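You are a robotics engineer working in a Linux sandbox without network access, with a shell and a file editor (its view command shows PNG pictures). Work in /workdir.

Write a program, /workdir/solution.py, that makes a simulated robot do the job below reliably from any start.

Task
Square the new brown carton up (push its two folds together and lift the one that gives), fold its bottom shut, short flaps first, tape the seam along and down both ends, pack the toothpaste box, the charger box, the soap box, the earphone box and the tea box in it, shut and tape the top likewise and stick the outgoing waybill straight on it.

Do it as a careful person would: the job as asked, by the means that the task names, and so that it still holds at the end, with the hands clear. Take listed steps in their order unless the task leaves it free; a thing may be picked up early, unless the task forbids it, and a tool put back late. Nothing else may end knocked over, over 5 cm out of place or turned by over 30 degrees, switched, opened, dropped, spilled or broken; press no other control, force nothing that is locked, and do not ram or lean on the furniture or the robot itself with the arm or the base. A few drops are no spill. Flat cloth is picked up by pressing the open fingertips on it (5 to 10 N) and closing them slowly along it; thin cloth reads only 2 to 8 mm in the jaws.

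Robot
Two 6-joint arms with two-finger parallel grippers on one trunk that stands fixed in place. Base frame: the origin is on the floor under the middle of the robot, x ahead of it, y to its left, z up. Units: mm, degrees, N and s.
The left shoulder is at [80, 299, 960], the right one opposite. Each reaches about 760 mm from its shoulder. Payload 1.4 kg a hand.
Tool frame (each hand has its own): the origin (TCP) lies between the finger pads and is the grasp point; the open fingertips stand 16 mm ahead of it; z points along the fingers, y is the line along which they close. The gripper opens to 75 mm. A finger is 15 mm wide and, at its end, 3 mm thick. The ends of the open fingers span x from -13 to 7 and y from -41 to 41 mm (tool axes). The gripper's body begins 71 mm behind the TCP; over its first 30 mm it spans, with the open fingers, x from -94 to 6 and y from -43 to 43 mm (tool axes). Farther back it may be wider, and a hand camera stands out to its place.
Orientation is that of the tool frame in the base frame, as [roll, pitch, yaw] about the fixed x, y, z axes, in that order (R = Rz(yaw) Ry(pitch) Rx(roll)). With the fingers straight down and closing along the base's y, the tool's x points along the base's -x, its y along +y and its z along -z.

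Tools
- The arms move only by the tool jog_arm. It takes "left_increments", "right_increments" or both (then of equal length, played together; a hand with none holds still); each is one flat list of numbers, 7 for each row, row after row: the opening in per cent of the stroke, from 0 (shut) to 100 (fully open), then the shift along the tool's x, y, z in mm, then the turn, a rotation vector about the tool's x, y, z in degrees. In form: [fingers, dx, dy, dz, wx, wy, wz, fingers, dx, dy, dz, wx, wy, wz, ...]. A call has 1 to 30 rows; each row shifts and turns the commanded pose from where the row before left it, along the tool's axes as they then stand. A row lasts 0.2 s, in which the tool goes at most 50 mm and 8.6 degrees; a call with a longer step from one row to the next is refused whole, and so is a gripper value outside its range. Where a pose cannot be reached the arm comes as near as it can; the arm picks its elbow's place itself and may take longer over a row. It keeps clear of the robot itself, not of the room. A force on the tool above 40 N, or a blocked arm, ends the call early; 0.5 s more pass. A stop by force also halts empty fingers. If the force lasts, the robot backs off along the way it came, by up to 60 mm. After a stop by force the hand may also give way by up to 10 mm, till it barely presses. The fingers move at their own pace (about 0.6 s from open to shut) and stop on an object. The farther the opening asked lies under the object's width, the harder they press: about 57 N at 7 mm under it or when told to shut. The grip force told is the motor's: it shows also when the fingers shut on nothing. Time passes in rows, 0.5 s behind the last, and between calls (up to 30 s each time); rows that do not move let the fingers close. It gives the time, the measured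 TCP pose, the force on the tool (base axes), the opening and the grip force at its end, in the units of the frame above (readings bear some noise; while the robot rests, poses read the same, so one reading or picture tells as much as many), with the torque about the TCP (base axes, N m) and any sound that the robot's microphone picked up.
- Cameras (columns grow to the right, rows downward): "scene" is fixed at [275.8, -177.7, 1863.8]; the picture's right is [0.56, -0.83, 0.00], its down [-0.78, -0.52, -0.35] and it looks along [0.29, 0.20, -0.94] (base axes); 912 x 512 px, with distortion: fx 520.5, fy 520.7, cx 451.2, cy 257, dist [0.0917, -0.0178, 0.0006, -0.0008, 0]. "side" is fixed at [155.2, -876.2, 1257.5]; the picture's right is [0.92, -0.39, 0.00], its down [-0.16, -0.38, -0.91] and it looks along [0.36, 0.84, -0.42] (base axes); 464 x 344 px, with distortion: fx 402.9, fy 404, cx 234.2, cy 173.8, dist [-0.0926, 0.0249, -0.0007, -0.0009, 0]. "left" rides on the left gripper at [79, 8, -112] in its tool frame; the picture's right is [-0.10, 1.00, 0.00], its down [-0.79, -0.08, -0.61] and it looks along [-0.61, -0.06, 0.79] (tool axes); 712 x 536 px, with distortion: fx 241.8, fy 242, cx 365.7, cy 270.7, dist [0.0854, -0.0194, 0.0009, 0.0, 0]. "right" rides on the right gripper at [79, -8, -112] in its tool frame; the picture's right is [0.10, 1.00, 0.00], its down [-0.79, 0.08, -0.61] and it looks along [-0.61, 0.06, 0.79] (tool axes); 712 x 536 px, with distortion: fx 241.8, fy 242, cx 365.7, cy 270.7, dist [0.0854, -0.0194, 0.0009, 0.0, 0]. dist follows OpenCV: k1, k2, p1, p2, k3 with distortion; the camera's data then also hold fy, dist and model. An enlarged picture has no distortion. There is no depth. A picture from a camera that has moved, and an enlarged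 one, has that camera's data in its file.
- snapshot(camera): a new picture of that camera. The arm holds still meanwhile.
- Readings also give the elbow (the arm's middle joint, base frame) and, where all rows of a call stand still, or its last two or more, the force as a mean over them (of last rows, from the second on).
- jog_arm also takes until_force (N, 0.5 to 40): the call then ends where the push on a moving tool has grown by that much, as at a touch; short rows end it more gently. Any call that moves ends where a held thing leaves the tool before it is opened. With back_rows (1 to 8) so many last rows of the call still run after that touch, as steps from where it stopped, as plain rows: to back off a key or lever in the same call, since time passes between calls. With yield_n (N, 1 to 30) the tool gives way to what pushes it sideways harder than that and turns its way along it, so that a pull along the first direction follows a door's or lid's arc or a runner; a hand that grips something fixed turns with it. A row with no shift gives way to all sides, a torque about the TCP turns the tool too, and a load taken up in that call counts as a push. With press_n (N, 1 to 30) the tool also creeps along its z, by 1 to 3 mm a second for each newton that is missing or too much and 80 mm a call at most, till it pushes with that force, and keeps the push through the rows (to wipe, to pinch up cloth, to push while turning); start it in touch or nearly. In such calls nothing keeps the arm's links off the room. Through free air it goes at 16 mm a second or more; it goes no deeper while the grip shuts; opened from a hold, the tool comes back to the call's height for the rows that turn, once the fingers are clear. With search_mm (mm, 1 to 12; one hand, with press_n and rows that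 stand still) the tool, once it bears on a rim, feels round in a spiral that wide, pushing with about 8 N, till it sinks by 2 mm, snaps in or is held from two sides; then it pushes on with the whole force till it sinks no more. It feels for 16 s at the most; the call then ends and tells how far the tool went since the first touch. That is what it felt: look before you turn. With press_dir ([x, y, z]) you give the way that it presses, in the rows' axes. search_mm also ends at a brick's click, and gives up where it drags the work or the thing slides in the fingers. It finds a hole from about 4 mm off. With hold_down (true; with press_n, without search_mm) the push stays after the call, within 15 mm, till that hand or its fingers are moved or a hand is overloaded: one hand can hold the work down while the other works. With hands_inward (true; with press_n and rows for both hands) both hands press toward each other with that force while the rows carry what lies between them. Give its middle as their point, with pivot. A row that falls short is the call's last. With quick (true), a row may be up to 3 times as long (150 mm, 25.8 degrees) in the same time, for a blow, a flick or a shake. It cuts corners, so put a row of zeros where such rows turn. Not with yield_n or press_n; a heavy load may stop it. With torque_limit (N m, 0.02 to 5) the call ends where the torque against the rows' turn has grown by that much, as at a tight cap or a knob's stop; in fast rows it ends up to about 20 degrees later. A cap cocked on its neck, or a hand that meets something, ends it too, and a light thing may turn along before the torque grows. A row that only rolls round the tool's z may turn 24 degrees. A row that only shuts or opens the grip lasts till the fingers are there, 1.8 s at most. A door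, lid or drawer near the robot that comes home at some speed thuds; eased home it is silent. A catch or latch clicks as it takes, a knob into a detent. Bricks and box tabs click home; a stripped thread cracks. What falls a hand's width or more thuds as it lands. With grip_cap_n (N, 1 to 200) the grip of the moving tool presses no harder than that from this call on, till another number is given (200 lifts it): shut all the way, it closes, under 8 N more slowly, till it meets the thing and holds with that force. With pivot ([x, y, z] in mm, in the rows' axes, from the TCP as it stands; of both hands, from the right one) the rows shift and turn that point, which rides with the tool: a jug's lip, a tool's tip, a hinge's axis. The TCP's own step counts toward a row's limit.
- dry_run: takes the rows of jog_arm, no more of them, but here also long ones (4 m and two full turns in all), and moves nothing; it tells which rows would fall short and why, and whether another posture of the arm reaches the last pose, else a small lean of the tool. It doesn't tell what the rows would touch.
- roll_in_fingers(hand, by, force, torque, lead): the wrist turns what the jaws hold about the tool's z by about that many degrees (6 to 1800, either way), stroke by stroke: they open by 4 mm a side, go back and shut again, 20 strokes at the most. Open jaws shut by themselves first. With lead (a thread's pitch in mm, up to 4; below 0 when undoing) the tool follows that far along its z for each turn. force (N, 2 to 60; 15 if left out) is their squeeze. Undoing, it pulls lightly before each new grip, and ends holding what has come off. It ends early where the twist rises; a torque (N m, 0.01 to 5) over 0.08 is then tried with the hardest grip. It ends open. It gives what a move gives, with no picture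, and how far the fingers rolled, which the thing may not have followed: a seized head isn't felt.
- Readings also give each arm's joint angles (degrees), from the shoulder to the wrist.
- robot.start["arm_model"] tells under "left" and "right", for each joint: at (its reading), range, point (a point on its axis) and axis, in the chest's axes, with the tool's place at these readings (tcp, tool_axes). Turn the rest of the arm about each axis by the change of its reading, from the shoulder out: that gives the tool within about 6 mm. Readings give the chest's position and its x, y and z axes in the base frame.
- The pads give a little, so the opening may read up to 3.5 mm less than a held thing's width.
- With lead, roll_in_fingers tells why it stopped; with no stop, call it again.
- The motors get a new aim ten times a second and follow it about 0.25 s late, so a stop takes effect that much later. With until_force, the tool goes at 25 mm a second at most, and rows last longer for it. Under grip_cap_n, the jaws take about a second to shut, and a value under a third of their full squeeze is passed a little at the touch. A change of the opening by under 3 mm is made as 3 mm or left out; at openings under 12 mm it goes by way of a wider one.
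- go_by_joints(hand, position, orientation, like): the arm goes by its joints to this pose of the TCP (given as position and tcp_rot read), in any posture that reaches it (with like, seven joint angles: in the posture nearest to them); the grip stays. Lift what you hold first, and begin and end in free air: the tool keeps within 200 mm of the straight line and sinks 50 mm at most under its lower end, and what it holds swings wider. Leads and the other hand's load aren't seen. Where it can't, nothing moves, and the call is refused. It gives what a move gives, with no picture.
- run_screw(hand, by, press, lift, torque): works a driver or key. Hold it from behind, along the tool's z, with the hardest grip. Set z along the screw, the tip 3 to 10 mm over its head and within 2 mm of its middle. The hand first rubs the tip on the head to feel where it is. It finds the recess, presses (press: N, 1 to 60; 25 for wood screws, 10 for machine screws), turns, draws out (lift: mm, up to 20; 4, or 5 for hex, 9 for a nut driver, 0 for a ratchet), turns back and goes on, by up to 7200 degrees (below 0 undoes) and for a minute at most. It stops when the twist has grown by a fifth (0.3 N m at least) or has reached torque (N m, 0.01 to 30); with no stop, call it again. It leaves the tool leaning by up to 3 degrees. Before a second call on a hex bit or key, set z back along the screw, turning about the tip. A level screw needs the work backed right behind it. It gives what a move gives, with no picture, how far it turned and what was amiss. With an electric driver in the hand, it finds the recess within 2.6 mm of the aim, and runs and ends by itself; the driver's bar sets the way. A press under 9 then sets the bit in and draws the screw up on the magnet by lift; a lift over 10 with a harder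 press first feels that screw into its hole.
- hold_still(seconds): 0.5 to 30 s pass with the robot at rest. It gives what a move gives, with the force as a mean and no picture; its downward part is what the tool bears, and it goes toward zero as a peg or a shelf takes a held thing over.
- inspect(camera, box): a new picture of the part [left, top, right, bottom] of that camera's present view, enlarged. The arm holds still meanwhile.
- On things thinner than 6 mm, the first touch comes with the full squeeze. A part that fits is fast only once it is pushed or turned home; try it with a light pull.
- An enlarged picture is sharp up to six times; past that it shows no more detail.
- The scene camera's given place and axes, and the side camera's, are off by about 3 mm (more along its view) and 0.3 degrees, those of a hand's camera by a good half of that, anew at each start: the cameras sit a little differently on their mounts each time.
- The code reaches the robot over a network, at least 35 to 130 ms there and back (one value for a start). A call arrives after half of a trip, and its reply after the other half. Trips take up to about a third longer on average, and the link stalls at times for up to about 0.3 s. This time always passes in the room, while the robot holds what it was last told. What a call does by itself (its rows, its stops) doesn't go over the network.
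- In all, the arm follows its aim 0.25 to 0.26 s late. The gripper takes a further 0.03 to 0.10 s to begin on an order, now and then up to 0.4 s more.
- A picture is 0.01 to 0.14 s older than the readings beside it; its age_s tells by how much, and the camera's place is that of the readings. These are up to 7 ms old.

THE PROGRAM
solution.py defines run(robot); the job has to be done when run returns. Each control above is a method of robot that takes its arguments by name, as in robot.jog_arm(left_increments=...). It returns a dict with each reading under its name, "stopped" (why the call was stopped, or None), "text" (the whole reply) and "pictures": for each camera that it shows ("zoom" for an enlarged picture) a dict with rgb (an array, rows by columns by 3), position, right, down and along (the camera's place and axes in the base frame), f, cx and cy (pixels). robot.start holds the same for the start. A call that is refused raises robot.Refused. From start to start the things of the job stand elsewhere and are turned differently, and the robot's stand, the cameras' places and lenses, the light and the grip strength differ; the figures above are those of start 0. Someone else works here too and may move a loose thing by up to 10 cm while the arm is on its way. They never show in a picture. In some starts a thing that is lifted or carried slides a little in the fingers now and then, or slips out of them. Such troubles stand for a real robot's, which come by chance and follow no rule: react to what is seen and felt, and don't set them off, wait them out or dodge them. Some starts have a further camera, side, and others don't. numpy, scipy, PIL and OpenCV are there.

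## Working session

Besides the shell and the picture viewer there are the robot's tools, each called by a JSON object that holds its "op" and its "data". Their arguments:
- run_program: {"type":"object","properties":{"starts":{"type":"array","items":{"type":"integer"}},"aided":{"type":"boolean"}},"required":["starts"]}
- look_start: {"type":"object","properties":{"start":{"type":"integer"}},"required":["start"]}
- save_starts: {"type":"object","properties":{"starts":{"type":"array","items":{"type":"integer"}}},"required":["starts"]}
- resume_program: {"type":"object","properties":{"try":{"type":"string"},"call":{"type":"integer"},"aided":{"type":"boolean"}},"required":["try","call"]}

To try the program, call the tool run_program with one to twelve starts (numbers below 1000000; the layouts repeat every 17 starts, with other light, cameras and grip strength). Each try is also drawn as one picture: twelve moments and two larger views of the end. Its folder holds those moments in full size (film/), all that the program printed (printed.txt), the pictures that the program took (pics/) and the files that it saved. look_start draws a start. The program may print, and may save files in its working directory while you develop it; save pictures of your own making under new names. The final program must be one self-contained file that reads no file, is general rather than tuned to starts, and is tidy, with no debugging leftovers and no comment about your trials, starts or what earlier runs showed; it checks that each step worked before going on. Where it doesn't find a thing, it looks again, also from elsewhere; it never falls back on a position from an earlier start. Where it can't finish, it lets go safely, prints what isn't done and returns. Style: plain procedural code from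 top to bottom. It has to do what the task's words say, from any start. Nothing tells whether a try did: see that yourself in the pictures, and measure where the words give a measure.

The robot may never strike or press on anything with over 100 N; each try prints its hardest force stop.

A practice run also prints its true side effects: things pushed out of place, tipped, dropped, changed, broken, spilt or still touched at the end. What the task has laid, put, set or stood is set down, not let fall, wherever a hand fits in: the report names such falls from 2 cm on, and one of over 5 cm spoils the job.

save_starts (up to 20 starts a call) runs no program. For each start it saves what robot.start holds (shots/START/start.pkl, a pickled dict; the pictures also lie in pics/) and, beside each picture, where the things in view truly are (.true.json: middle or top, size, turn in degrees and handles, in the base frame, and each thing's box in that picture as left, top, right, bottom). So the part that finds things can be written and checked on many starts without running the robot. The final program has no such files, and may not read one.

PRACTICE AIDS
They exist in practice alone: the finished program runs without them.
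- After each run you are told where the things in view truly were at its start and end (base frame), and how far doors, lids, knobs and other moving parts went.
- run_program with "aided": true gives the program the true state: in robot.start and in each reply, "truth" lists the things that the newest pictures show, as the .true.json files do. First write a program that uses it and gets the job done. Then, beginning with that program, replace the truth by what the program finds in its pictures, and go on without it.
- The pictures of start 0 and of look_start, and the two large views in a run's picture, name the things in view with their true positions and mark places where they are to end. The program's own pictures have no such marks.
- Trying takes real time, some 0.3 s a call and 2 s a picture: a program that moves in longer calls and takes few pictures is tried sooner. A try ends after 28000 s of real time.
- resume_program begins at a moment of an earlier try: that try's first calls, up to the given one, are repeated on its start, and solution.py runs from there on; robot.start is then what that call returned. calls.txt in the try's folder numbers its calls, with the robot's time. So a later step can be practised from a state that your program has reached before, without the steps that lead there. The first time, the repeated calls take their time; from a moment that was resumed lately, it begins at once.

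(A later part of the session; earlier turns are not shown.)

```bash
cd /workdir && cat src/i_pick.py src/g_open.py
```

```text
# ---------------------------------------------------------------- picking and placing

def end_for_end(T):
    return T @ pose(np.zeros(3), rot(Z, 180))


def change(A, B):
    return np.linalg.norm(B[:2, 3] - A[:2, 3]) + abs(wrap(heading(B[:3, 0]) - heading(A[:3, 0])))


def search_near(name, views):
    """Looks for a thing round its known place. Tells how well it is seen, and where."""
    old = THINGS[name]
    if name in BOXES:
        T = match_print(name, views[0], old, 130, range(0, 360, 6), 2)[1]
        match, T = match_print(name, views[0], T, 4, range(-4, 5), 0.8)
        score, T = match - 0.25, T if T[:3, 0] @ old[:3, 0] > 0 else end_for_end(T)
    else:
        score, T = search(name, views, old[:2, 3], (130, 130), heading(old[:3, 0]) + np.arange(-48, 49, 12))
    debug('  near', name, round(score, 2), (T[:2, 3] - old[:2, 3]).round(), round(wrap(heading(T[:3, 0]) - heading(old[:3, 0]))))
    return score, T


def find_thing(name, hand):
    """Finds a thing exactly with a hand's camera. While it is not seen, searches the whole table and looks from elsewhere."""
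    for choice in range(4):
        middle = corners(bulk(name, THINGS[name])).mean((0, 1))
        views = look_from(hand, middle, (260, 300, 340), surroundings(), choice)
        score, T = search_near(name, views) if views else (0, None)
        if score > 0.44 - 0.04 * choice or score > 0.35 and change(THINGS[name], T) < 18:
            THINGS[name] = T
            return
        park(hand)
        views.append(look('scene'))
        look_round(views, surroundings())
        THINGS[name] = search_table(name, views)[1]
    fail(f'the {name} is not to be seen')


def held_balls(name, grip):
    """Balls, in the tool's frame, that fill a thing held thus."""
    balls = []
    for middle, _, half in bulk(name, np.eye(4)):
        radius = min(half[1], half[2]) + 2
        counts = np.ceil(half[:2] / radius).astype(int)
        xs, ys = (np.linspace(-1, 1, count) * max(side - radius, 0) for count, side in zip(counts, half))
        balls += [(*xf(inv(grip), middle + [x, y, 0]), radius) for x in xs for y in ys]
    return np.array(balls)


def holds(hand, name):
    return abs(finger_gap(hand) + 0.5 - SHAPES[name][0]['size'][1]) < 6


def looks_alike(name, earlier, view):
    """Tells whether two close pictures agree, as far as they show it, on the pattern of a thing's top where it should lie."""
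    patterns = []
    for seen, rim_width in ((earlier, 6), (view, 12)):
        rows = []
        for part in SHAPES[name][:2]:
            reach = [np.arange(-size // 2 - rim_width, size // 2 + rim_width) for size in (part['size'][0], max(SHAPES[name][-1]['size'][1], part['size'][1]))]
            points = grid(THINGS[name] @ shift(*part['at'], part['size'][2]), *reach)
            image, shown = sample(seen, tint(seen).transpose(1, 2, 0), points) * np.float32([2, 2, 1]), grow(unhidden(seen, points) > 0.01, -4)
            rows.append(np.dstack([(cv2.GaussianBlur(image, (0, 0), 1.5) - cv2.GaussianBlur(image, (0, 0), 5)) * shown[..., None], shown]))
        patterns.append(rows)
    sums = sum(np.array([cv2.matchTemplate(*map(np.ascontiguousarray, pair), cv2.TM_CCORR) for pair in (
        (b[..., :3], a[..., :3]), (b[..., 3], (a[..., :3] ** 2).sum(2)), ((b[..., :3] ** 2).sum(2), a[..., 3]))]) for a, b in zip(*patterns))
    debug('  alike', np.max(sums[0] / np.sqrt(sums[1] * sums[2] + 1)).round(2), sums[1].max().round())
    return sums[1].max() < 6 or np.max(sums[0] / np.sqrt(sums[1] * sums[2] + 1)) > 0.35


def reach_round(hand, name, grip, wary):
    """Lowers the open fingers round a thing. Tells whether they got there; when wary, also whether it has stayed in its place."""
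    view = look(hand)
    score, T = search_near(name, [view, look('scene')])
    if change(THINGS[name], T) < 15 and score > 0.3:
        THINGS[name] = T
    elif wary:
        return False
    for height in (48, 20, 0):
        follow(12 if height > 20 else 8, **{hand: lifted(hand, height, THINGS[name] @ grip)})
        if off_aim(hand)[2] <= 8 or STATE['reply'][hand + '_contact_force'][2] < 7:
            settle(hand, within=9 if height == 20 else 1.5)
        if height < 48 and off_aim(hand)[2] > 8:
            return False
        if height != 20:
            earlier, view = view, look(hand)
            if wary and not looks_alike(name, earlier, view):
                return False
    return True


def pick(hand, name, best_grip, opening=100):
    """Takes a thing by the grip that suits where it lies, and lifts it. Gives that grip, in the thing's frame."""
    for attempt in range(6):
        before = THINGS[name]
        find_thing(name, hand)
        wary = attempt == 0 or change(before, THINGS[name]) > 15
        grip = best_grip()
        travel(hand, lifted(hand, 85, THINGS[name] @ grip), surroundings(), opening)
        if reach_round(hand, name, grip, wary):
            fingers(5, **{hand: 0})
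            debug('  gap', finger_gap(hand), off_aim(hand).round(1))
            if holds(hand, name):
                weight, centre = WEIGHTS[name]
                ARM[hand].update(held=held_balls(name, grip), weight=[(weight * Z, xf(inv(grip), centre))], load=(name, THINGS.pop(name), grip))
                follow(12, **{hand: lifted(hand, 70)})
                return grip
            fingers(4, **{hand: opening})
        debug('again pick')
        follow(15, **{hand: lifted(hand, 85, THINGS[name] @ grip)})
    return fail(f'the {name} cannot be gripped')


def let_go(hand, opening):
    ARM[hand].update(held=None, load=None, weight=[], point=TIP, trim=np.zeros(6))
    send({hand: [command(hand, ARM[hand]['q'])] * 2})
    fingers(4, **{hand: opening})


def put(hand, name, T, grip):
    """Sets the held thing down on the table at T."""
    travel(hand, lifted(hand, 45, T @ grip), surroundings())
    settle(hand)
    follow(8, **{hand: T @ grip})
    let_go(hand, min(90, finger_gap(hand) / 0.75 + 40))
    THINGS[name] = T
    follow(15, **{hand: lifted(hand, 85)})


# ---------------------------------------------------------------- handling the carton

def left_fold():
    """On the table under the lying carton's left fold: y points along the long walls, away from the carton."""
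    box = STATE['carton']
    return pose(box['pose'][:3, 3] * [1, 1, 0] + TABLE * Z, rot(Z, seam_heading(box) - 90)) @ shift(0, (LENGTH + WIDTH * cos(box['corner'])) / 2)


def at_left_fold(F, pitch, aside, slide, up, roll=35):
    return F @ placed([aside, -slide, up], rot(Y, -pitch) @ rot(X, -roll) @ lean(), TIP - 3 * Y)


def site_of(box):
    return np.r_[box['pose'][:2, 3], seam_heading(box)]


def drag_carton(site, span):
    """Slides the carton to a site under two fingertips, which press on its top this far from its middle."""
    box = STATE['carton']
    top = corners(panels(box))[..., 2].max() - 1
    stations = 2 + int(np.abs(site - site_of(box)) @ [1, 1, 2] / 60)
    frames = [pose([*at[:2], top], rot(Z, at[2] - 90)) for at in np.linspace(site_of(box), site, stations)]
    options = [(inward, tilt, ahead) for inward in (0, 30, 60) for tilt in (0, 10, 20, 30, 40) for ahead in (-30, 0, 30)]
    ways, other = {}, None
    for hand in HANDS:
        tries = np.array([[placed(xf(F, [ahead, span * SIDE[hand], 0]), lean(-inward * SIDE[hand], tilt), TIP) for F in frames]
                          for inward, tilt, ahead in options])
        scores = rate(hand, np.concatenate([shift(z=25) @ tries[:, :1], tries], 1), surroundings('carton'), 0)
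        ways[hand] = choose('press on the carton', tries, np.minimum(scores, 20) + [sin(o[0]) * o[1] / 4 - abs(o[2]) / 10 for o in options])
    bring({hand: shift(z=25) @ ways[hand][0] for hand in HANDS}, 0)
    if carton_moved():
        return drag_carton(site, span)
    follow(10, **{hand: [way[0], (way[0], -8 * Z)] for hand, way in ways.items()})
    for k in [*range(1, stations), -1, -1]:
        if k < 0 and max(np.linalg.norm(off_aim(hand)) for hand in HANDS) < 10:
            break
        follow(10, **{hand: (way[k], 2.5 * unit(way[k][:3, 3] - way[k - 1][:3, 3]) - 8 * Z) for hand, way in ways.items()})
        for hand in HANDS:
            trim(hand, Z, 0.7, turning=False)
        report('dragged')
    for hand in HANDS:
        relax(hand)
    follow(10, **{hand: [way[-1], lifted(hand, 45, way[-1])] for hand, way in ways.items()})
    STATE['carton'] = moved(box, site, 1, 0, 0)


def move_carton(site, span, within=40):
    """Drags the carton until it stands at the site. It turns less than the fingertips do."""
    for _ in range(4):
        off = site - site_of(STATE['carton'])
        if np.abs(off) @ [1, 1, 3] < within:
            return
        drag_carton(site + off * [0, 0, 0.2], span)
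        withdraw()
    fail('the carton does not slide')


def flat_site():
    return np.array([max(375, STATE['front'] + 90), 10, 90])


def working_room():
    """The part of the table that the carton and the left hand at its fold need."""
    x, y, _ = flat_site()
    return [block([x + 15, y, TABLE], 0, [310, 400, 10]), block([x, y + 190, TABLE], 0, [130, 150, 10])]


def slide_flat_carton():
    """Slides the flat carton to where both arms are strong, square to the robot."""
    now, best = site_of(STATE['carton']), flat_site()
    sites = [best + [x, y, seam] for x in range(-10, 61, 10) for y in range(-30, 61, 10) for seam in (-5, 0, 5)]

    def sheet(site):
        return [block([*site[:2], TABLE], site[2], [374, 252, 10])]

    site = choose('lay the carton', sites, [50 + min(20, room_for(sheet(site))) + min(0, room_for(sheet((site + now) / 2)))
                                            - np.abs(site - best) @ [0.4, 0.2, 1] for site in sites])
    move_carton(site, 115, 32)


def push_folds_together(force, roll):
    """Squeezes the flat carton between the shut fingers and lifts it until it gives."""
    F = left_fold()
    along, free = F[:3, 1], surroundings('carton')

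    def right_at(pitch, aside, slide, angle, up=0):
        place = [aside, -slide - LENGTH - 3 - WIDTH * cos(angle), 140 * sin(angle) + up]
        return F @ placed(place, rot(Y, -pitch) @ rot(X, 3 + angle / 6) @ lean(), TIP + 3 * Y)

    options = [(pitch, aside) for pitch in (0, 8, 16, 24, 32) for aside in (0, -15, 15)]
    cost = np.array([pitch / 4 + abs(aside) / 5 for pitch, aside in options])
    low = choose('reach the left fold', options, np.minimum(15, rate(
        'left', [[at_left_fold(F, *o, slide, 0) for slide in (-10, 60)] for o in options], free, 0) + 12) - cost + 12)
    high = choose('reach the right fold', options, np.minimum(15, rate(
        'right', [[right_at(*o, 8, 0), right_at(*o, 60, 100)] for o in options], free, 0) + 6) - cost + 12)

    def left(slide, up, push=None, down=0):
        T = at_left_fold(F, *low, slide, up + table['left'], roll)
        return T if push is None else (T, -push * along - down * Z)

    def right(slide, angle, up, push=None, down=0):
        T = right_at(*high, slide, angle, up + table['right'])
        return T if push is None else (T, push * along - down * Z)

    def width():
        return (xf(where('left'), TIP) - xf(where('right'), TIP)) @ along

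    table = {'left': 0, 'right': 0}
    bring({'left': left(-22, 22), 'right': right(20, 0, 22)}, 0)
    if carton_moved():
        return
    table = touch_down(left=left(-22, 0), right=right(20, 0, 0))
    follow(6, left=[left(-22, 3), left(-8, 3), left(-8, 3, 0, 4), left(0, 3, 6, 4)],
           right=[right(20, 0, 2), right(7, 0, 2), right(7, 0, 0, 0, 3), right(0, 0, 0, 6, 4)])
    gave = False
    if off_aim('left')[2] < 5.5:
        follow(10, left=left(0, 3, force, 4), right=right(0, 0, 0, min(force, 17), 0.6 * force))
    if off_aim('left')[2] < 9 and off_aim('left') @ along > -28:
        flat = width()
        follow(6, left=left(0, 28, force), right=right(0, 0, 0, min(force, 17), 0.6 * force))
        report('left up')
        if off_aim('left') @ along > -35:
            follow(8, left=[left(0, 28, force), left(0, 8, 15)], right=[right(0, 6, 6, min(force, 18)), right(0, 22, 4, 15)])
            report('right up %.0f' % (flat - width()))
            gave = flat - width() > 8
    STATE['otherwise'] = [STATE['carton'], set_down({**STATE['carton'], 'corner': 45}, xf(F, [0, -60 - (LENGTH + WIDTH * cos(45)) / 2, 0]), STATE['carton']['pose'][:3, :3])]
    if gave:
        stations = [(32, 10), (45, 7), (62, 6), (80, 5), (95, 5)]
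        follow(10, left=[left(0, 4, push, 1) for _, push in stations], right=[right(0, angle, 0, push) for angle, push in stations])
        follow(12, left=[left(0, 16, 5), left(60, 16, 5)], right=[right(0, 95, 0, 5), right(60, 95, 0, 5)])
        report('open')
        follow(12, left=[left(60, 16, 2), left(55, 16), left(40, 20), left(20, 45)],
               right=[right(60, 75, 0, 2), right(60, 55, 0), right(60, 30, 0), right(85, 30, 45)])
        STATE['carton'] = STATE['otherwise'][1]
    else:
        debug('again push')
        follow(10, left=[left(0, 3, 4, 2), left(-15, 20)], right=[right(0, 0, 0, 4, 2), right(15, 0, 20)])
    withdraw(corner=30)


def bend_past_square():
    """Takes the raised fold between the open fingers and bends the walls well past square, since they spring back."""
    F, box = left_fold(), STATE['carton']
    along, free, corner = F[:3, 1], surroundings('carton'), box['corner']

    def right_at(pitch, angle, up=0, back=0):
        place = [0, -back - LENGTH - 3 - WIDTH * cos(angle), 138 * sin(angle) - 1 + up]
        return F @ placed(place, rot(Y, -pitch) @ rot(X, 24) @ lean(), TIP - 20 * Y)

    pitches = [0, 8, 16, 24, 32]
    low = choose('reach the left fold', pitches, rate('left', [[at_left_fold(F, p, 0, -12, 0)] for p in pitches], free, 0) + 10)
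    high = choose('reach the right fold', pitches, rate('right', [[right_at(p, a) for a in (corner, 90, 135)] for p in pitches], free, 40))
    bring({'left': at_left_fold(F, low, 0, -24, 22), 'right': right_at(high, corner, 30, 10)}, {'left': 0, 'right': 53})
    if carton_moved():
        return
    table = touch_down(left=at_left_fold(F, low, 0, -24, 0))['left']
    follow(10, left=[at_left_fold(F, low, 0, slide, table + 4) for slide in (-24, -8)], right=right_at(high, corner, 0, 8))
    STATE['otherwise'] = [box]
    follow(10, left=[(at_left_fold(F, low, 0, 0, table + 3), -4 * along - 3 * Z)],
           right=[(right_at(high, angle), 3 * along - np.clip(angle - 55, 0, 42) / 6 * Z) for angle in np.linspace(corner, 100, 4)])
    report('square')
    follow(20, left=[at_left_fold(F, low, 0, -20, 8), at_left_fold(F, low, 0, -70, 70)])
    STATE['carton'] = set_down({**box, 'corner': 125}, xf(F, [0, -70, 0]), box['pose'][:3, :3])
    park('left')
    follow(10, right=[(right_at(high, angle), -3 * Z) for angle in (110, 120, 130, 138)])
    report('over')
    wait(10)
    follow(10, right=[right_at(high, angle, 5) for angle in (125, 110, 95, 80)] + [right_at(high, 80, 50)])
    STATE['carton'] = set_down({**box, 'corner': 85}, xf(F, [0, -116, 0]), box['pose'][:3, :3])
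    withdraw(corner=15)


def square_up():
    for force, roll in ((21, 38), (23, 35), (23, 41), (26, 38), (26, 32), (28, 40), (28, 35), (26, 36)):
        if STATE['carton']['corner'] < 20:
            slide_flat_carton()
            push_folds_together(force, roll)
        if 20 <= STATE['carton']['corner'] < 72:
            bend_past_square()
        if STATE['carton']['corner'] >= 72:
            return
    fail('the carton does not open')


def work_site():
    """Where the carton is folded and taped, and its heading: there the arms need not cross while the gun goes round it."""
    farther = max(0, STATE['front'] - 310)
    return np.array([405 + farther, farther - 50, 141])


def moved(box, site, share, roll, lift):
    """The carton when it has gone this share of the way to a site, rolled about its length and lifted."""
    now = site_of(box)
    x, y, seam = now + (site - now) * share
    return set_down(box, (x, y), rot(Z, seam) @ rot(X, roll) @ rot(Z, -now[2]) @ box['pose'][:3, :3], lift)


def stand_up(last_bend):
    """Pinches the upper flap of the lying carton and stands it up at the work site. Bending the flap in eases a high reach."""
    box, site = STATE['carton'], work_site()
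    if is_upright(box):
        return
    way = [moved(box, site, *step) for step in ((0, 0, 0), (0, 12, 6), (0.2, 25, 22), (0.5, 45, 26))]
    standing = moved(box, site, 1, 90, 0)
    edge = pose(xf(standing['pose'], [0, WIDTH / 2, 0]) * [1, 1, 0] + TABLE * Z, rot(Z, site[2]))
    way += [{**box, 'pose': edge @ pose(lift * Z, rot(X, -tilt)) @ inv(edge) @ standing['pose']} for tilt, lift in ((18, 20), (18, 0), (10, 0), (3, 0))]
    bends = (-16, -6, 0, 0, 0, 0, last_bend / 2, last_bend)

    def pinching(slant, flip, aside):
        grip = pose([aside, BOARD / 2, 52], rot(Y, slant) @ axes(-Z, flip * Y))
        poses = [b['pose'] @ flap_frame(3, bend, b['corner']) @ grip for b, bend in zip(way, bends)]
        poses[0][:3, 3] = (box['pose'] @ flap_frame(3, box['flaps'][3], box['corner']) @ grip)[:3, 3]
        return [poses[0] @ shift(z=-60)] + poses + [pose(poses[-1][:3, 3] + 62 * Z, rot(edge[:3, 0], -12) @ poses[-1][:3, :3])]

    options = [(slant, flip, aside) for slant in range(-15, 61, 15) for flip in (1, -1) for aside in (-75, -50, -25, 0)]
    scores = rate('right', [pinching(*o) for o in options], surroundings('carton'), 37)
    poses = pinching(*choose('pinch the flap', options, np.minimum(scores, 20) + [o[2] / 15 for o in options]))
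    travel('right', poses[0], surroundings(), 50)
    settle('right')
    if carton_moved():
        return stand_up(last_bend)
    follow(15, right=poses[1])
    fingers(5, right=0)
    report('pinched %.1f' % finger_gap('right'))
    check_pinch('right')
    STATE['otherwise'] = [box, standing]
    follow(12, 4, right=poses[2:6])
    report('up')
    settle('right', within=4)
    follow(8, 3, right=poses[6:9])
    report('down')
    fingers(4, right=25)
    follow(15, openings={'right': 70}, right=poses[9])
    STATE['carton'] = standing
    withdraw(corner=4)
    if not is_upright(STATE['carton']):
        fail('the carton does not stand')


def lay_down():
    """Squeezes the standing carton between two fingertips and tips it away from the robot, on to its side.

    The tips hold only while they stand nearly square to the walls, so they keep their slant and spin as the carton rolls.
    """
    box = STATE['carton']
    C = box['pose']
    rolls = (0, 12, 26, 42, 58, 74, 88)
    way = [moved(box, site_of(box), 0, roll, 5 * sin(2 * roll))['pose'] for roll in rolls]
    ways, pushes = {}, {}
    for k, hand in enumerate(HANDS):
        spot = xf(wall_frame(k, box['corner']), [-50 * SIDE[hand], BOARD + 2, -24])
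        pushes[hand] = -(C @ wall_frame(k, box['corner']))[:3, 1]
        slants = [cos(15) * pushes[hand] + sin(15) * C[:3, :3] @ [0, -sin(pitch), -cos(pitch)] for pitch in range(20, 101, 10)]
        tries = np.array([[placed(xf(T, spot), axes(along, rot(C[:3, 0], spin + min(roll, 52)) @ Z), TIP) for roll, T in zip(rolls, way)]
                          for along in slants for spin in range(0, 360, 15)])
        ends = pose(-30 * pushes[hand]) @ tries[:, [0, -1]]
        ways[hand] = choose('take the carton by its ends', tries, overall(*(rate(hand, poses, surroundings('carton'), 0) for poses in (tries, ends))))

    def holding(k, inward, force=0):
        return {hand: (pose(inward * pushes[hand]) @ ways[hand][k], force * pushes[hand]) for hand in HANDS}

    bring({hand: T for hand, (T, _) in holding(0, -25).items()}, 0)
    if carton_moved():
        return lay_down()
    report('near')
    STATE['otherwise'] = [box, moved(box, site_of(box), 0, 90, 0)]
    follow(6, **holding(0, 2))
    follow(8, **holding(0, 4, 9))
    report('squeezed')
    for k in range(1, len(rolls)):
        follow(10, 4, **holding(k, 4, 9))
        for hand in HANDS:
            trim(hand, pushes[hand], 0.5, turning=False)
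        report('rolled')
    for hand in HANDS:
        relax(hand)
    follow(8, **holding(-1, 0))
    follow(12, **holding(-1, -30))
    STATE['carton'] = STATE['otherwise'][1]
    withdraw()


def lay_on_side():
    """Lays the carton down with its open end towards the robot; from then on that is the end that is worked on."""
    site = np.array([max(430, STATE['front'] + 115), 0, 90])
    if is_upright(STATE['carton']):
        move_carton(site, 80)
        lay_down()
    if is_upright(STATE['carton']):
        fail('the carton does not tip over')
    move_carton(site, 80, 75)
    box = STATE['carton']
    STATE['carton'] = carton(box['pose'] @ pose(np.zeros(3), rot(X, 180)), 180 - box['corner'], box['flaps'][[4, 5, 7, 6, 0, 1, 3, 2]])
    STATE['flipped'] = True
```

```bash
cd /workdir && cat src/h_flaps.py src/c_carton.py; cat ed.py res.py dg.py
```

```text
# ---------------------------------------------------------------- folding the flaps
# A style of folding is the hand's rotation and the point of it that pushes.

FLEX = 0.7      # mm by which fingers and card give for each N, unseen by the motors
FOLDER = ('left', 'right', 'right', 'left')
PUSH_SPOTS = ((0, 58), (-8, 58), (-10, 58), (0, 58))
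OVERBENT = 146


def touching(k, style, fold, force=0):
    """The pose in which the hand rests on a flap that is folded thus, and its push."""
    box = STATE['carton']
    frame = box['pose'] @ flap_frame(k, fold, box['corner'])
    return on_face(frame @ shift(0, -FLEX * force), style[0], PUSH_SPOTS[k], style[1]), -force * frame[:3, 1]


def on_flap(k, style, fold, force=0):
    T, push = touching(k, style, fold, force)
    return eased(FOLDER[k], T, style[1]), push


def folding_ways(k, last):
    """The styles in which a flap can be folded this far, the folds and poses that they pass, and their scores.

    Past square the shut fingers push. Otherwise the upper one of the open fingers does, and the lower one ends on the wall.
    """
    box, hand = STATE['carton'], FOLDER[k]
    wall = (box['pose'] @ wall_frame(k))[:3, :3]
    if last == OVERBENT:
        styles = [(lean(heading(-wall[:, 1]), tilt, spin + half), TIP)
                  for tilt in range(-20, 41, 10) for spin in range(-30, 31, 10) for half in (0, 180)]
    else:
        styles = [(wall @ rot(X, -tilt) @ rot(Y, slant) @ axes(-Z, flip * Y), TIP - 39 * flip * Y)
                  for tilt in (32, 38) for slant in range(-40, 41, 10) for flip in (1, -1)]
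    folds, gap = [-22, 20, *np.arange(last, 45, -20)[::-1]], 75 * (last != OVERBENT)
    ways = np.array([eased(hand, [touching(k, style, fold)[0] for fold in folds], style[1]) for style in styles])
    states = [surroundings('carton') + panels(with_folds(box, [k], max(fold, 0))) for fold in folds]
    if k == 1 and gap:
        states[-1] += [panels(with_folds(box, [3], fold))[7] for fold in (30, 60)]
    scores = [rate(hand, ways[:, j:j + 1], state, gap) for j, state in enumerate(states)]
    return styles, folds, ways, np.min(scores + [clearance(hand, posture(hand, ways[:, -1]), panels(box)[k:k + 1], 0) + 12], 0)


def pinching(held, grip, bend):
    return STATE['carton']['pose'] @ flap_frame(held, bend) @ grip


def brace(k, fold):
    """The unbraced carton would shear under the first push; leaning the pinched flap in presses its free end on the table."""
    return np.interp(fold, (30, 80), (18, 8)) * (k == 0)


def beside(hand, ways, others):
    """A score for how far each way stays from the other arm; a soft arm is told to go well beyond where it stands."""
    gaps = np.min([clearance(hand, q, [], 40, None, other) for q, other in zip(posture(hand, ways).transpose(1, 0, 2), others)], 0)
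    return np.minimum(gaps, gaps / 3)


def overall(*scores):
    """The least of these scores, with a little regard for the others."""
    scores = np.minimum(25, np.broadcast_arrays(*scores))
    return scores.min(0) + scores.sum(0) / 20


def push_flap(k, style, last, anchor):
    """Folds a flap step by step, going on only when the fingers have caught up. anchor gives the other hand's station."""
    hand, fold, stalls = FOLDER[k], 36, 0
    ARM[hand]['point'] = style[1]
    follow(10, **{hand: on_flap(k, style, 0)})
    for _ in range(20):
        push = on_flap(k, style, fold, 7.5 + 1.5 * (k > 1))
        follow(12, **{hand: push, other_hand(hand): anchor(fold, push[1] * [1, 1, 0])})
        report('flap %d %d' % (k, fold))
        _, lag, out = (off_aim(hand) - off_aim(other_hand(hand)) * [1, 1, 0]) @ (STATE['carton']['pose'] @ flap_frame(k, fold))[:3, :3]
        leeway = 4 * stalls * (fold > 130)
        caught_up = lag < 6 + 3 * (fold == 88) + leeway and out > -10 - leeway
        if caught_up and fold == last:
            STATE['carton'] = with_folds(STATE['carton'], [k], 90)
            return
        trim(hand, gain=0.7)
        trim(other_hand(hand), Z, 0.6, turning=False)
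        fold, stalls = min(last, fold + 13 * caught_up), stalls + (not caught_up and fold > 130)
    fail('a flap does not fold')


def flap_grips(s):
    return [pose([s, BOARD / 2, 56], rot(Y, slant) @ axes(-Z, flip * Y)) for slant in range(-70, 71, 5) for flip in (1, -1)]


def check_pinch(hand):
    if not 1 < finger_gap(hand) < 7:
        fail('the flap is not between the fingers')


def true_up(within):
    """Pinches both short flaps of the standing carton, twists it square if it has sagged, and slides it to the work site if it has strayed."""
    for _ in range(3):
        box, ways = STATE['carton'], {}
        sagged, strayed = box['corner'] < 85.5, np.abs(site_of(box) - work_site()) @ [1, 1, 2] > within
        if not sagged and not strayed:
            return
        goal = moved(box, work_site(), 1.05 * strayed, 0, 0)['pose']
        stations = ((box['pose'], box['corner']), (box['pose'], 102 if sagged else 90), (goal, 90))
        for k, hand in enumerate(HANDS):
            tries = np.array([[T @ flap_frame(k, 0, corner) @ grip for T, corner in stations] for grip in flap_grips(0)])
            tries = np.concatenate([lifted(hand, 45, tries[:, :1]), tries, lifted(hand, 45, tries[:, 2:])], 1)
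            scores = overall(rate(hand, tries, surroundings('carton'), 45), rate(hand, tries[:, :2], panels(box)[6:8], 45), 5 + 20 * tries[:, 1, 2, 2] ** 2)
            ways[hand] = choose('pinch a short flap', tries, scores)
        bring({hand: way[0] for hand, way in ways.items()}, 60)
        if carton_moved():
            continue
        follow(12, **{hand: way[1] for hand, way in ways.items()})
        settle(*HANDS)
        fingers(5, left=0, right=0)
        report('pinched')
        for k in (2, 3):
            follow(8, 3, **{hand: way[k] for hand, way in ways.items()})
            report('twisted')
            wait(5 if k == 2 and sagged else 0.5)
        fingers(4, left=40, right=40)
        follow(15, **{hand: way[4] for hand, way in ways.items()})
        STATE['carton'] = {**box, 'pose': goal, 'corner': 88}
        withdraw(corner=6)
    if STATE['carton']['corner'] < 83:
        fail('the carton does not stay square')


def fold_pinching(k, last, held, s, lock=0):
    """Folds a flap while the other hand holds the light carton by a standing flap, which it then bends in by `lock` over it."""
    box, hand = STATE['carton'], FOLDER[k]
    holder = other_hand(hand)
    styles, folds, ways, scores = folding_ways(k, last)
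    grips = flap_grips(s)
    standing = box['pose'] @ flap_frame(held, box['flaps'][held], box['corner'])
    free = surroundings('carton') + [panels(box)[4 + j] for j in range(4) if j != held]
    grip_scores = overall(rate(holder, [[lifted(holder, 45, standing @ grip), standing @ grip] for grip in grips], free, 45),
                          rate(holder, [[pinching(held, grip, bend) for bend in (brace(k, 0), lock / 2, lock)] for grip in grips], free, 4),
                          [40 * abs(grip[2, 2]) - 8 for grip in grips])
    pairs = [(i, j) for j in np.flatnonzero(grip_scores > -2) for i in np.argsort(-scores)[:25]]
    gaps = {j: beside(hand, ways, [as_obstacle(holder, posture(holder, pinching(held, grips[j], brace(k, fold) + lock * (fold == last))), 20)
                                   for fold in folds]) for j in {j for _, j in pairs}}
    i, j = choose('fold a flap', pairs, [overall(scores[i], grip_scores[j], gaps[j][i]) for i, j in pairs])
    debug('   apart', [round(scores[i]), round(grip_scores[j]), round(gaps[j][i])])
    style, grip = styles[i], grips[j]
    bring({hand: ways[i][0], holder: lifted(holder, 45, standing @ grip)}, {hand: 100 * (last != OVERBENT), holder: 60})
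    if carton_moved():
        return fold_pinching(k, last, held, s, lock)
    follow(12, **{holder: standing @ grip})
    settle(holder)
    fingers(5, **{holder: 0})
    report('pinched %.1f' % finger_gap(holder))
    check_pinch(holder)
    follow(8, 4, **{holder: (pinching(held, grip, brace(k, 0)), -5 * Z)})
    report('braced')
    STATE['carton'] = {**box, 'corner': 90}
    push_flap(k, style, last, lambda fold, push: (pinching(held, grip, brace(k, fold)), -push - 5 * Z))
    if lock:
        for bend in np.linspace(0, lock, 4)[1:]:
            follow(8, 3, **{holder: (pinching(held, grip, bend), -8 * Z)})
            trim(holder, Z, 0.6, turning=False)
            report('lock')
    pinch = pinching(held, grip, brace(k, last) + 0.55 * lock)
    if k < 2:
        wait(12)
        relax(hand)
        follow(12, 3, **{hand: off_flap(k, style, last), holder: pinch})
    relax(holder)
    follow(**{holder: pinch})
    fingers(4, **{holder: 30})
    follow(15, **{holder: [pinch @ shift(z=-35), lifted(holder, 25, pinch @ shift(z=-35))]})
    STATE['carton'] = with_folds(STATE['carton'], [held], 0.55 * lock)
    return style


def fold_pressing(k):
    """Folds a long flap and stays on it, while the other hand holds the carton where it has just folded one."""
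    hand = FOLDER[k]
    styles, folds, ways, scores = folding_ways(k, 88)
    gaps = beside(hand, ways, [other_arm(hand)] * len(folds))
    i = choose('fold a flap', range(len(styles)), overall(scores, gaps))
    debug('   apart', [round(scores[i]), round(gaps[i])])
    travel(hand, ways[i][0], surroundings(), 100)
    settle(hand)
    pressing = ARM[other_hand(hand)]['aim']
    push_flap(k, styles[i], 88, lambda fold, push: (pressing, -push - 11 * Z))
    return styles[i]


def off_flap(k, style, last):
    """The stations by which the fingers let a flap spring back and leave it."""
    return [on_flap(k, style, last - 25, 4), on_flap(k, style, 0.55 * last), lifted(FOLDER[k], 35, on_flap(k, style, 0.3 * last)[0])]


def withdraw(flaps=(), corner=1.0):
    for hand in HANDS:
        ARM[hand]['point'] = TIP
        park(hand)
    find_carton(flaps, corner)
    report('rest')


def fold_left_flap():
    """A short flap is bent far in, so that it stays down."""
    if STATE['carton']['flaps'][0] < 45:
        true_up(60)
    fold_pinching(0, OVERBENT, 1, 0)
    withdraw()


def fold_right_flap(packed):
    """Over the boxes there is no room to bend it far in; there the far long flap is leaned on it."""
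    fold_pinching(1, 92 if packed else OVERBENT, 3, -85, 62 * packed)
    withdraw((3,))


def fold_long_flaps():
    far = fold_pinching(3, 88, 2, -25)
    near = fold_pressing(2)
    follow(left=on_flap(3, far, 88, 12), right=on_flap(2, near, 88, 12))
    wait(10)
    for hand in HANDS:
        relax(hand)
    follow(12, left=off_flap(3, far, 90), right=off_flap(2, near, 90))
    STATE['carton'] = with_folds(STATE['carton'], (2, 3), 53)
    withdraw((2, 3))


# ---------------------------------------------------------------- the carton's model
# Its frame lies in its middle: x along the long walls, z towards the end that is being worked on.
# Walls and flaps are numbered short +x, short -x, long +y, long -y; flaps 4 to 7 are at the other end.

TABLE = 750.0
LENGTH, WIDTH, BOARD, FLAP = 220.0, 150.0, 3.5, 75.5
HALF_HEIGHT = (47.0, 47.0, 50.5, 50.5)
HALF_SPAN = (WIDTH / 2, WIDTH / 2, LENGTH / 2, LENGTH / 2)
LID = 54.0


def carton(T, corner=90.0, flaps=np.zeros(8)):
    return dict(pose=T, corner=corner, flaps=np.array(flaps, float))


def with_folds(box, flaps, fold):
    folds = box['flaps'].copy()
    folds[list(flaps)] = fold
    return {**box, 'flaps': folds}


def wall_frame(k, corner=90.0):
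    """In the middle of a wall's inner face: x along the wall, y outward."""
    half_turn = pose(np.zeros(3), rot(Z, 180 * (k % 2)))
    if k < 2:
        return half_turn @ pose(LENGTH / 2 * X, rot(Z, corner - 180))
    return half_turn @ pose(rot(Z, corner) @ X * WIDTH / 2)


def flap_frame(k, fold, corner=90.0):
    """In the middle of a flap's crease, on its inner face: x along the crease, y outward, z to its edge."""
    end = pose(np.zeros(3), rot(Y, 180 * (k // 4)))
    return wall_frame(k % 4, corner) @ end @ pose(HALF_HEIGHT[k % 4] * Z, rot(X, fold))


def panels(box):
    """The four walls and eight flaps, as blocks."""
    found = []
    for k in range(4):
        T = box['pose'] @ wall_frame(k, box['corner'])
        found.append((xf(T, Y * BOARD / 2), T[:3, :3], np.array([HALF_SPAN[k], BOARD / 2, HALF_HEIGHT[k]])))
    for k in range(8):
        T = box['pose'] @ flap_frame(k, box['flaps'][k], box['corner'])
        found.append((xf(T, [0, BOARD / 2, FLAP / 2]), T[:3, :3], np.array([HALF_SPAN[k % 4] - 2.5, BOARD / 2, FLAP / 2])))
    return found


CUBE = np.array([[i, j, k] for i in (-1, 1) for j in (-1, 1) for k in (-1, 1)], float)


def corners(blocks):
    return np.array([middle + (CUBE * half) @ turn.T for middle, turn, half in blocks])


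def seam_heading(box):
    return heading(box['pose'][:3, 0])


def is_upright(box):
    return box['pose'][2, 2] > 0.9


def footprint(box):
    """The upright block that holds the whole carton."""
    turn = rot(Z, seam_heading(box))
    points = corners(panels(box)).reshape(-1, 3) @ turn
    return turn @ (points.max(0) + points.min(0)) / 2, turn, np.ptp(points, axis=0) / 2


def set_down(box, spot, turn, lift=0.0):
    """The carton turned thus, with its middle over the spot and its lowest point `lift` over the table."""
    lowest = corners(panels({**box, 'pose': pose(np.zeros(3), turn)}))[..., 2].min()
    return {**box, 'pose': pose([spot[0], spot[1], TABLE + lift - lowest], turn)}


def on_face(frame, turn, at, tip):
    """The tool pose with this rotation whose fingertip rests on a panel's outer face, at its point (x, z)."""
    reach = np.abs(frame[:3, 1] @ turn) @ [7.5, 2.5, 0]
    return placed(xf(frame, [at[0], BOARD + reach, at[1]]), turn, tip)
def edit(f,*pairs):
    f=f if f.endswith('.py') else f+'.py'
    s=open('/workdir/src/'+f).read()
    for a,b in pairs:
        if isinstance(a,tuple):
            i=s.index(a[0]);j=s.index(a[1],i) if a[1] else len(s);s=s[:i]+b+s[j:]
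        else:
            assert s.count(a)==1,(f,a,s.count(a));s=s.replace(a,b)
    open('/workdir/src/'+f,'w').write(s)
# res.py RUN STEP -> writes solution.py that resumes the job at that step, prints the call number
import sys,re
run,k=sys.argv[1],int(sys.argv[2]);last=sys.argv[3] if len(sys.argv)>3 else '99'
open('/workdir/solution.py','w').write(f'''import sys; sys.path.insert(0,'/workdir/dev')
from aid import *
def run(robot):
    restore(robot,'{run}/s{k}');lib.STEPS=STEPS[:{last}]
    quiet(robot,lambda:lib.run(robot,{k}))
''')
t=float(re.findall(r'saved s%d at ([\d.]+)'%k,open(f'/workdir/runs/{run}/log.txt').read())[-1])
L=[l.split() for l in open(f'/workdir/runs/{run}/calls.txt')]
print([' '.join(l) for l in L if abs(float(l[1])-t)<0.06])
import sys,glob,re
for d in sorted(glob.glob('runs/%s_start*'%sys.argv[1])):
    if len(sys.argv)>2 and d.split('start')[1] not in sys.argv[2:]:continue
    step='';out=[];last=None;n=0
    for i,l in enumerate(open(d+'/log.txt')):
        if l.startswith('STEP'):step=l.split()[1]
        if l.startswith(('again','cut short','Stopped','Traceback')):
            t=l.strip().split('Not done')[0][:150]
            if (step,t)==last:n+=1;continue
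            if n:out[-1]+=f' x{n+1}'
            n=0;last=(step,t);out.append(f'  [{step}] L{i+1} {t}')
    print(d);print('\n'.join(out))
```

```bash
cd /workdir && grep -n "def debug_gun" -A14 dev/aid.py; for r in 131_start95 131_start103 131_start101; do echo == $r; grep -n -E "^STEP (8|9|19|20)|gun|again|cut short" runs/$r/log.txt | cut -c1-170 | head -50; done
```

```text
39:def debug_gun(grip,a,b):
40-    t='-'
41-    if 'truth' in STATE['reply']:
42-        C=inv(true_carton()['pose']);g=TR.get('blue tape gun');c,h=xf(C,g['centre'])[1]-1,xf(C,g['handles'][0])[1]
43-        t='roll %.0f roller %.0f'%(h+(c-h)*1.3,h+(c-h)*2.45)
44-    print('  aside',a,round(b,2),'| seen y %.0f'%(a+xf(inv(STATE['carton']['pose'])@where('right')@inv(grip),ROLLER)[1]),'true',t)
45-def save(name='state'):
46-    STATE.pop('last views',None)
47-    for v in STATE['whole'].values():v.pop('tint',None)
48-    pickle.dump((ARM,THINGS,{k:v for k,v in STATE.items() if k not in('robot','reply')}),open(name+'.pkl','wb'));print('saved',name,'at',STATE['reply']['clock'])
49-def restore(robot,path):
50-    begin(robot);hook();a,t,s=pickle.load(open('/workdir/runs/'+path+'.pkl','rb'));ARM.update(a);THINGS.update(t);STATE.update(s)
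51-    for h in HANDS:ARM[h].setdefault('lag',np.zeros(6))
52-def _proj(c,P):
53-    q=(np.atleast_2d(P)-c['position'])@np.array([c['right'],c['down'],c['along']]).T
== 131_start95
4:STEP 1 lay the tape gun ready
5:take the gun 12 40
6:turn the gun 20 9972
7:  near gun 0.67 [-3. -8.] 0
8:take the gun 12 40
9:  near gun 0.6 [3. 7.] 0
130:STEP 8 tape the bottom
131:  near gun 0.63 [-0.  2.] 0
132:hold the gun 27 0
133:  near gun 0.55 [1. 2.] 0
140:saved gun at 582.9
148:again: the tape does not stick
149:cut short: 33 ["left hand out of reach, approached as far as the arm can: row 1 (row 1: the arm can't take that pose from this posture; short by 0.0 mm and 5.0 degree
152:  near gun 0.62 [ 3. -6.] 0
153:hold the gun -6 0
154:again: no room to hold the gun
157:  near gun 0.63 [-0.  0.] 0
158:hold the gun -6 0
159:again: no room to hold the gun
162:  near gun 0.63 [ 0. -0.] 0
163:hold the gun -7 0
164:again: no room to hold the gun
165:Stopped: no room to hold the gun. Not done: tape the bottom; lay the carton on its side; stand it on its bottom; pack the toothpaste box; pack the charger box; pack t
== 131_start103
4:STEP 1 lay the tape gun ready
5:take the gun 12 40
6:turn the gun 15 3241
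7:  near gun 0.71 [-1. -5.] 1
8:take the gun 12 40
9:  near gun 0.52 [1. 5.] -1
125:STEP 8 tape the bottom
126:  near gun 0.6 [-3.  2.] -1
127:hold the gun 18 0
128:  near gun 0.63 [3. 2.] 0
132:cut short: 5 stopped in row 1 (right hand): the force on the tool passed its limit at 40 N (the readings are from after the stop); the commanded pose is now the measu
133:again: stopped in row 1 (right hand): the force on the tool passed its limit at 40 N (the readings are from after the stop); the commanded pose is now the measured on
136:  near gun 0.57 [-4.  5.] -4
137:hold the gun 18 0
138:  near gun 0.64 [4. 3.] 0
145:saved gun at 564.3
153:again: the tape does not stick
154:again: no clear way for the right arm
158:  near gun 0.61 [16.  8.] -8
159:hold the gun 0 1
160:again: the right arm cannot reach [ 373. -353.  860.]
161:Stopped: the right arm cannot reach [ 373. -353.  860.]. Not done: tape the bottom; lay the carton on its side; stand it on its bottom; pack the toothpaste box; pack 
== 131_start101
4:STEP 1 lay the tape gun ready
5:take the gun 12 40
6:turn the gun 8 3225
7:  near gun 0.72 [-3. -2.] 0
8:take the gun 12 40
9:  near gun 0.53 [3. 2.] 0
129:STEP 8 tape the bottom
130:  near gun 0.55 [-3. -6.] 0
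131:hold the gun 35 0
132:  near gun 0.49 [2. 2.] 0
139:saved gun at 548.8
185:again: the tape does not run from end to end
188:  near gun 0.6 [13. -6.] -1
189:hold the gun 34 0
190:  near gun 0.48 [2. 1.] 0
197:saved gun at 693.4
247:STEP 9 lay the carton on its side
290:again lower 6
439:STEP 19 tape the top
440:  near gun 0.59 [14. -1.] -3
441:hold the gun 31 4
442:  near gun 0.49 [ 1. -0.] 0
449:saved gun at 1591.9
499:STEP 20 put the tape gun back
511:  near gun 0.58 [ 1. -3.] -1
512:take the gun 12 40
513:  near gun 0.44 [ 6. -0.] 0
531:again: the waybill is not seen on the carton
554:again: the feeder is not to be seen
562:again: the feeder is not to be seen
570:again: the feeder is not to be seen
```

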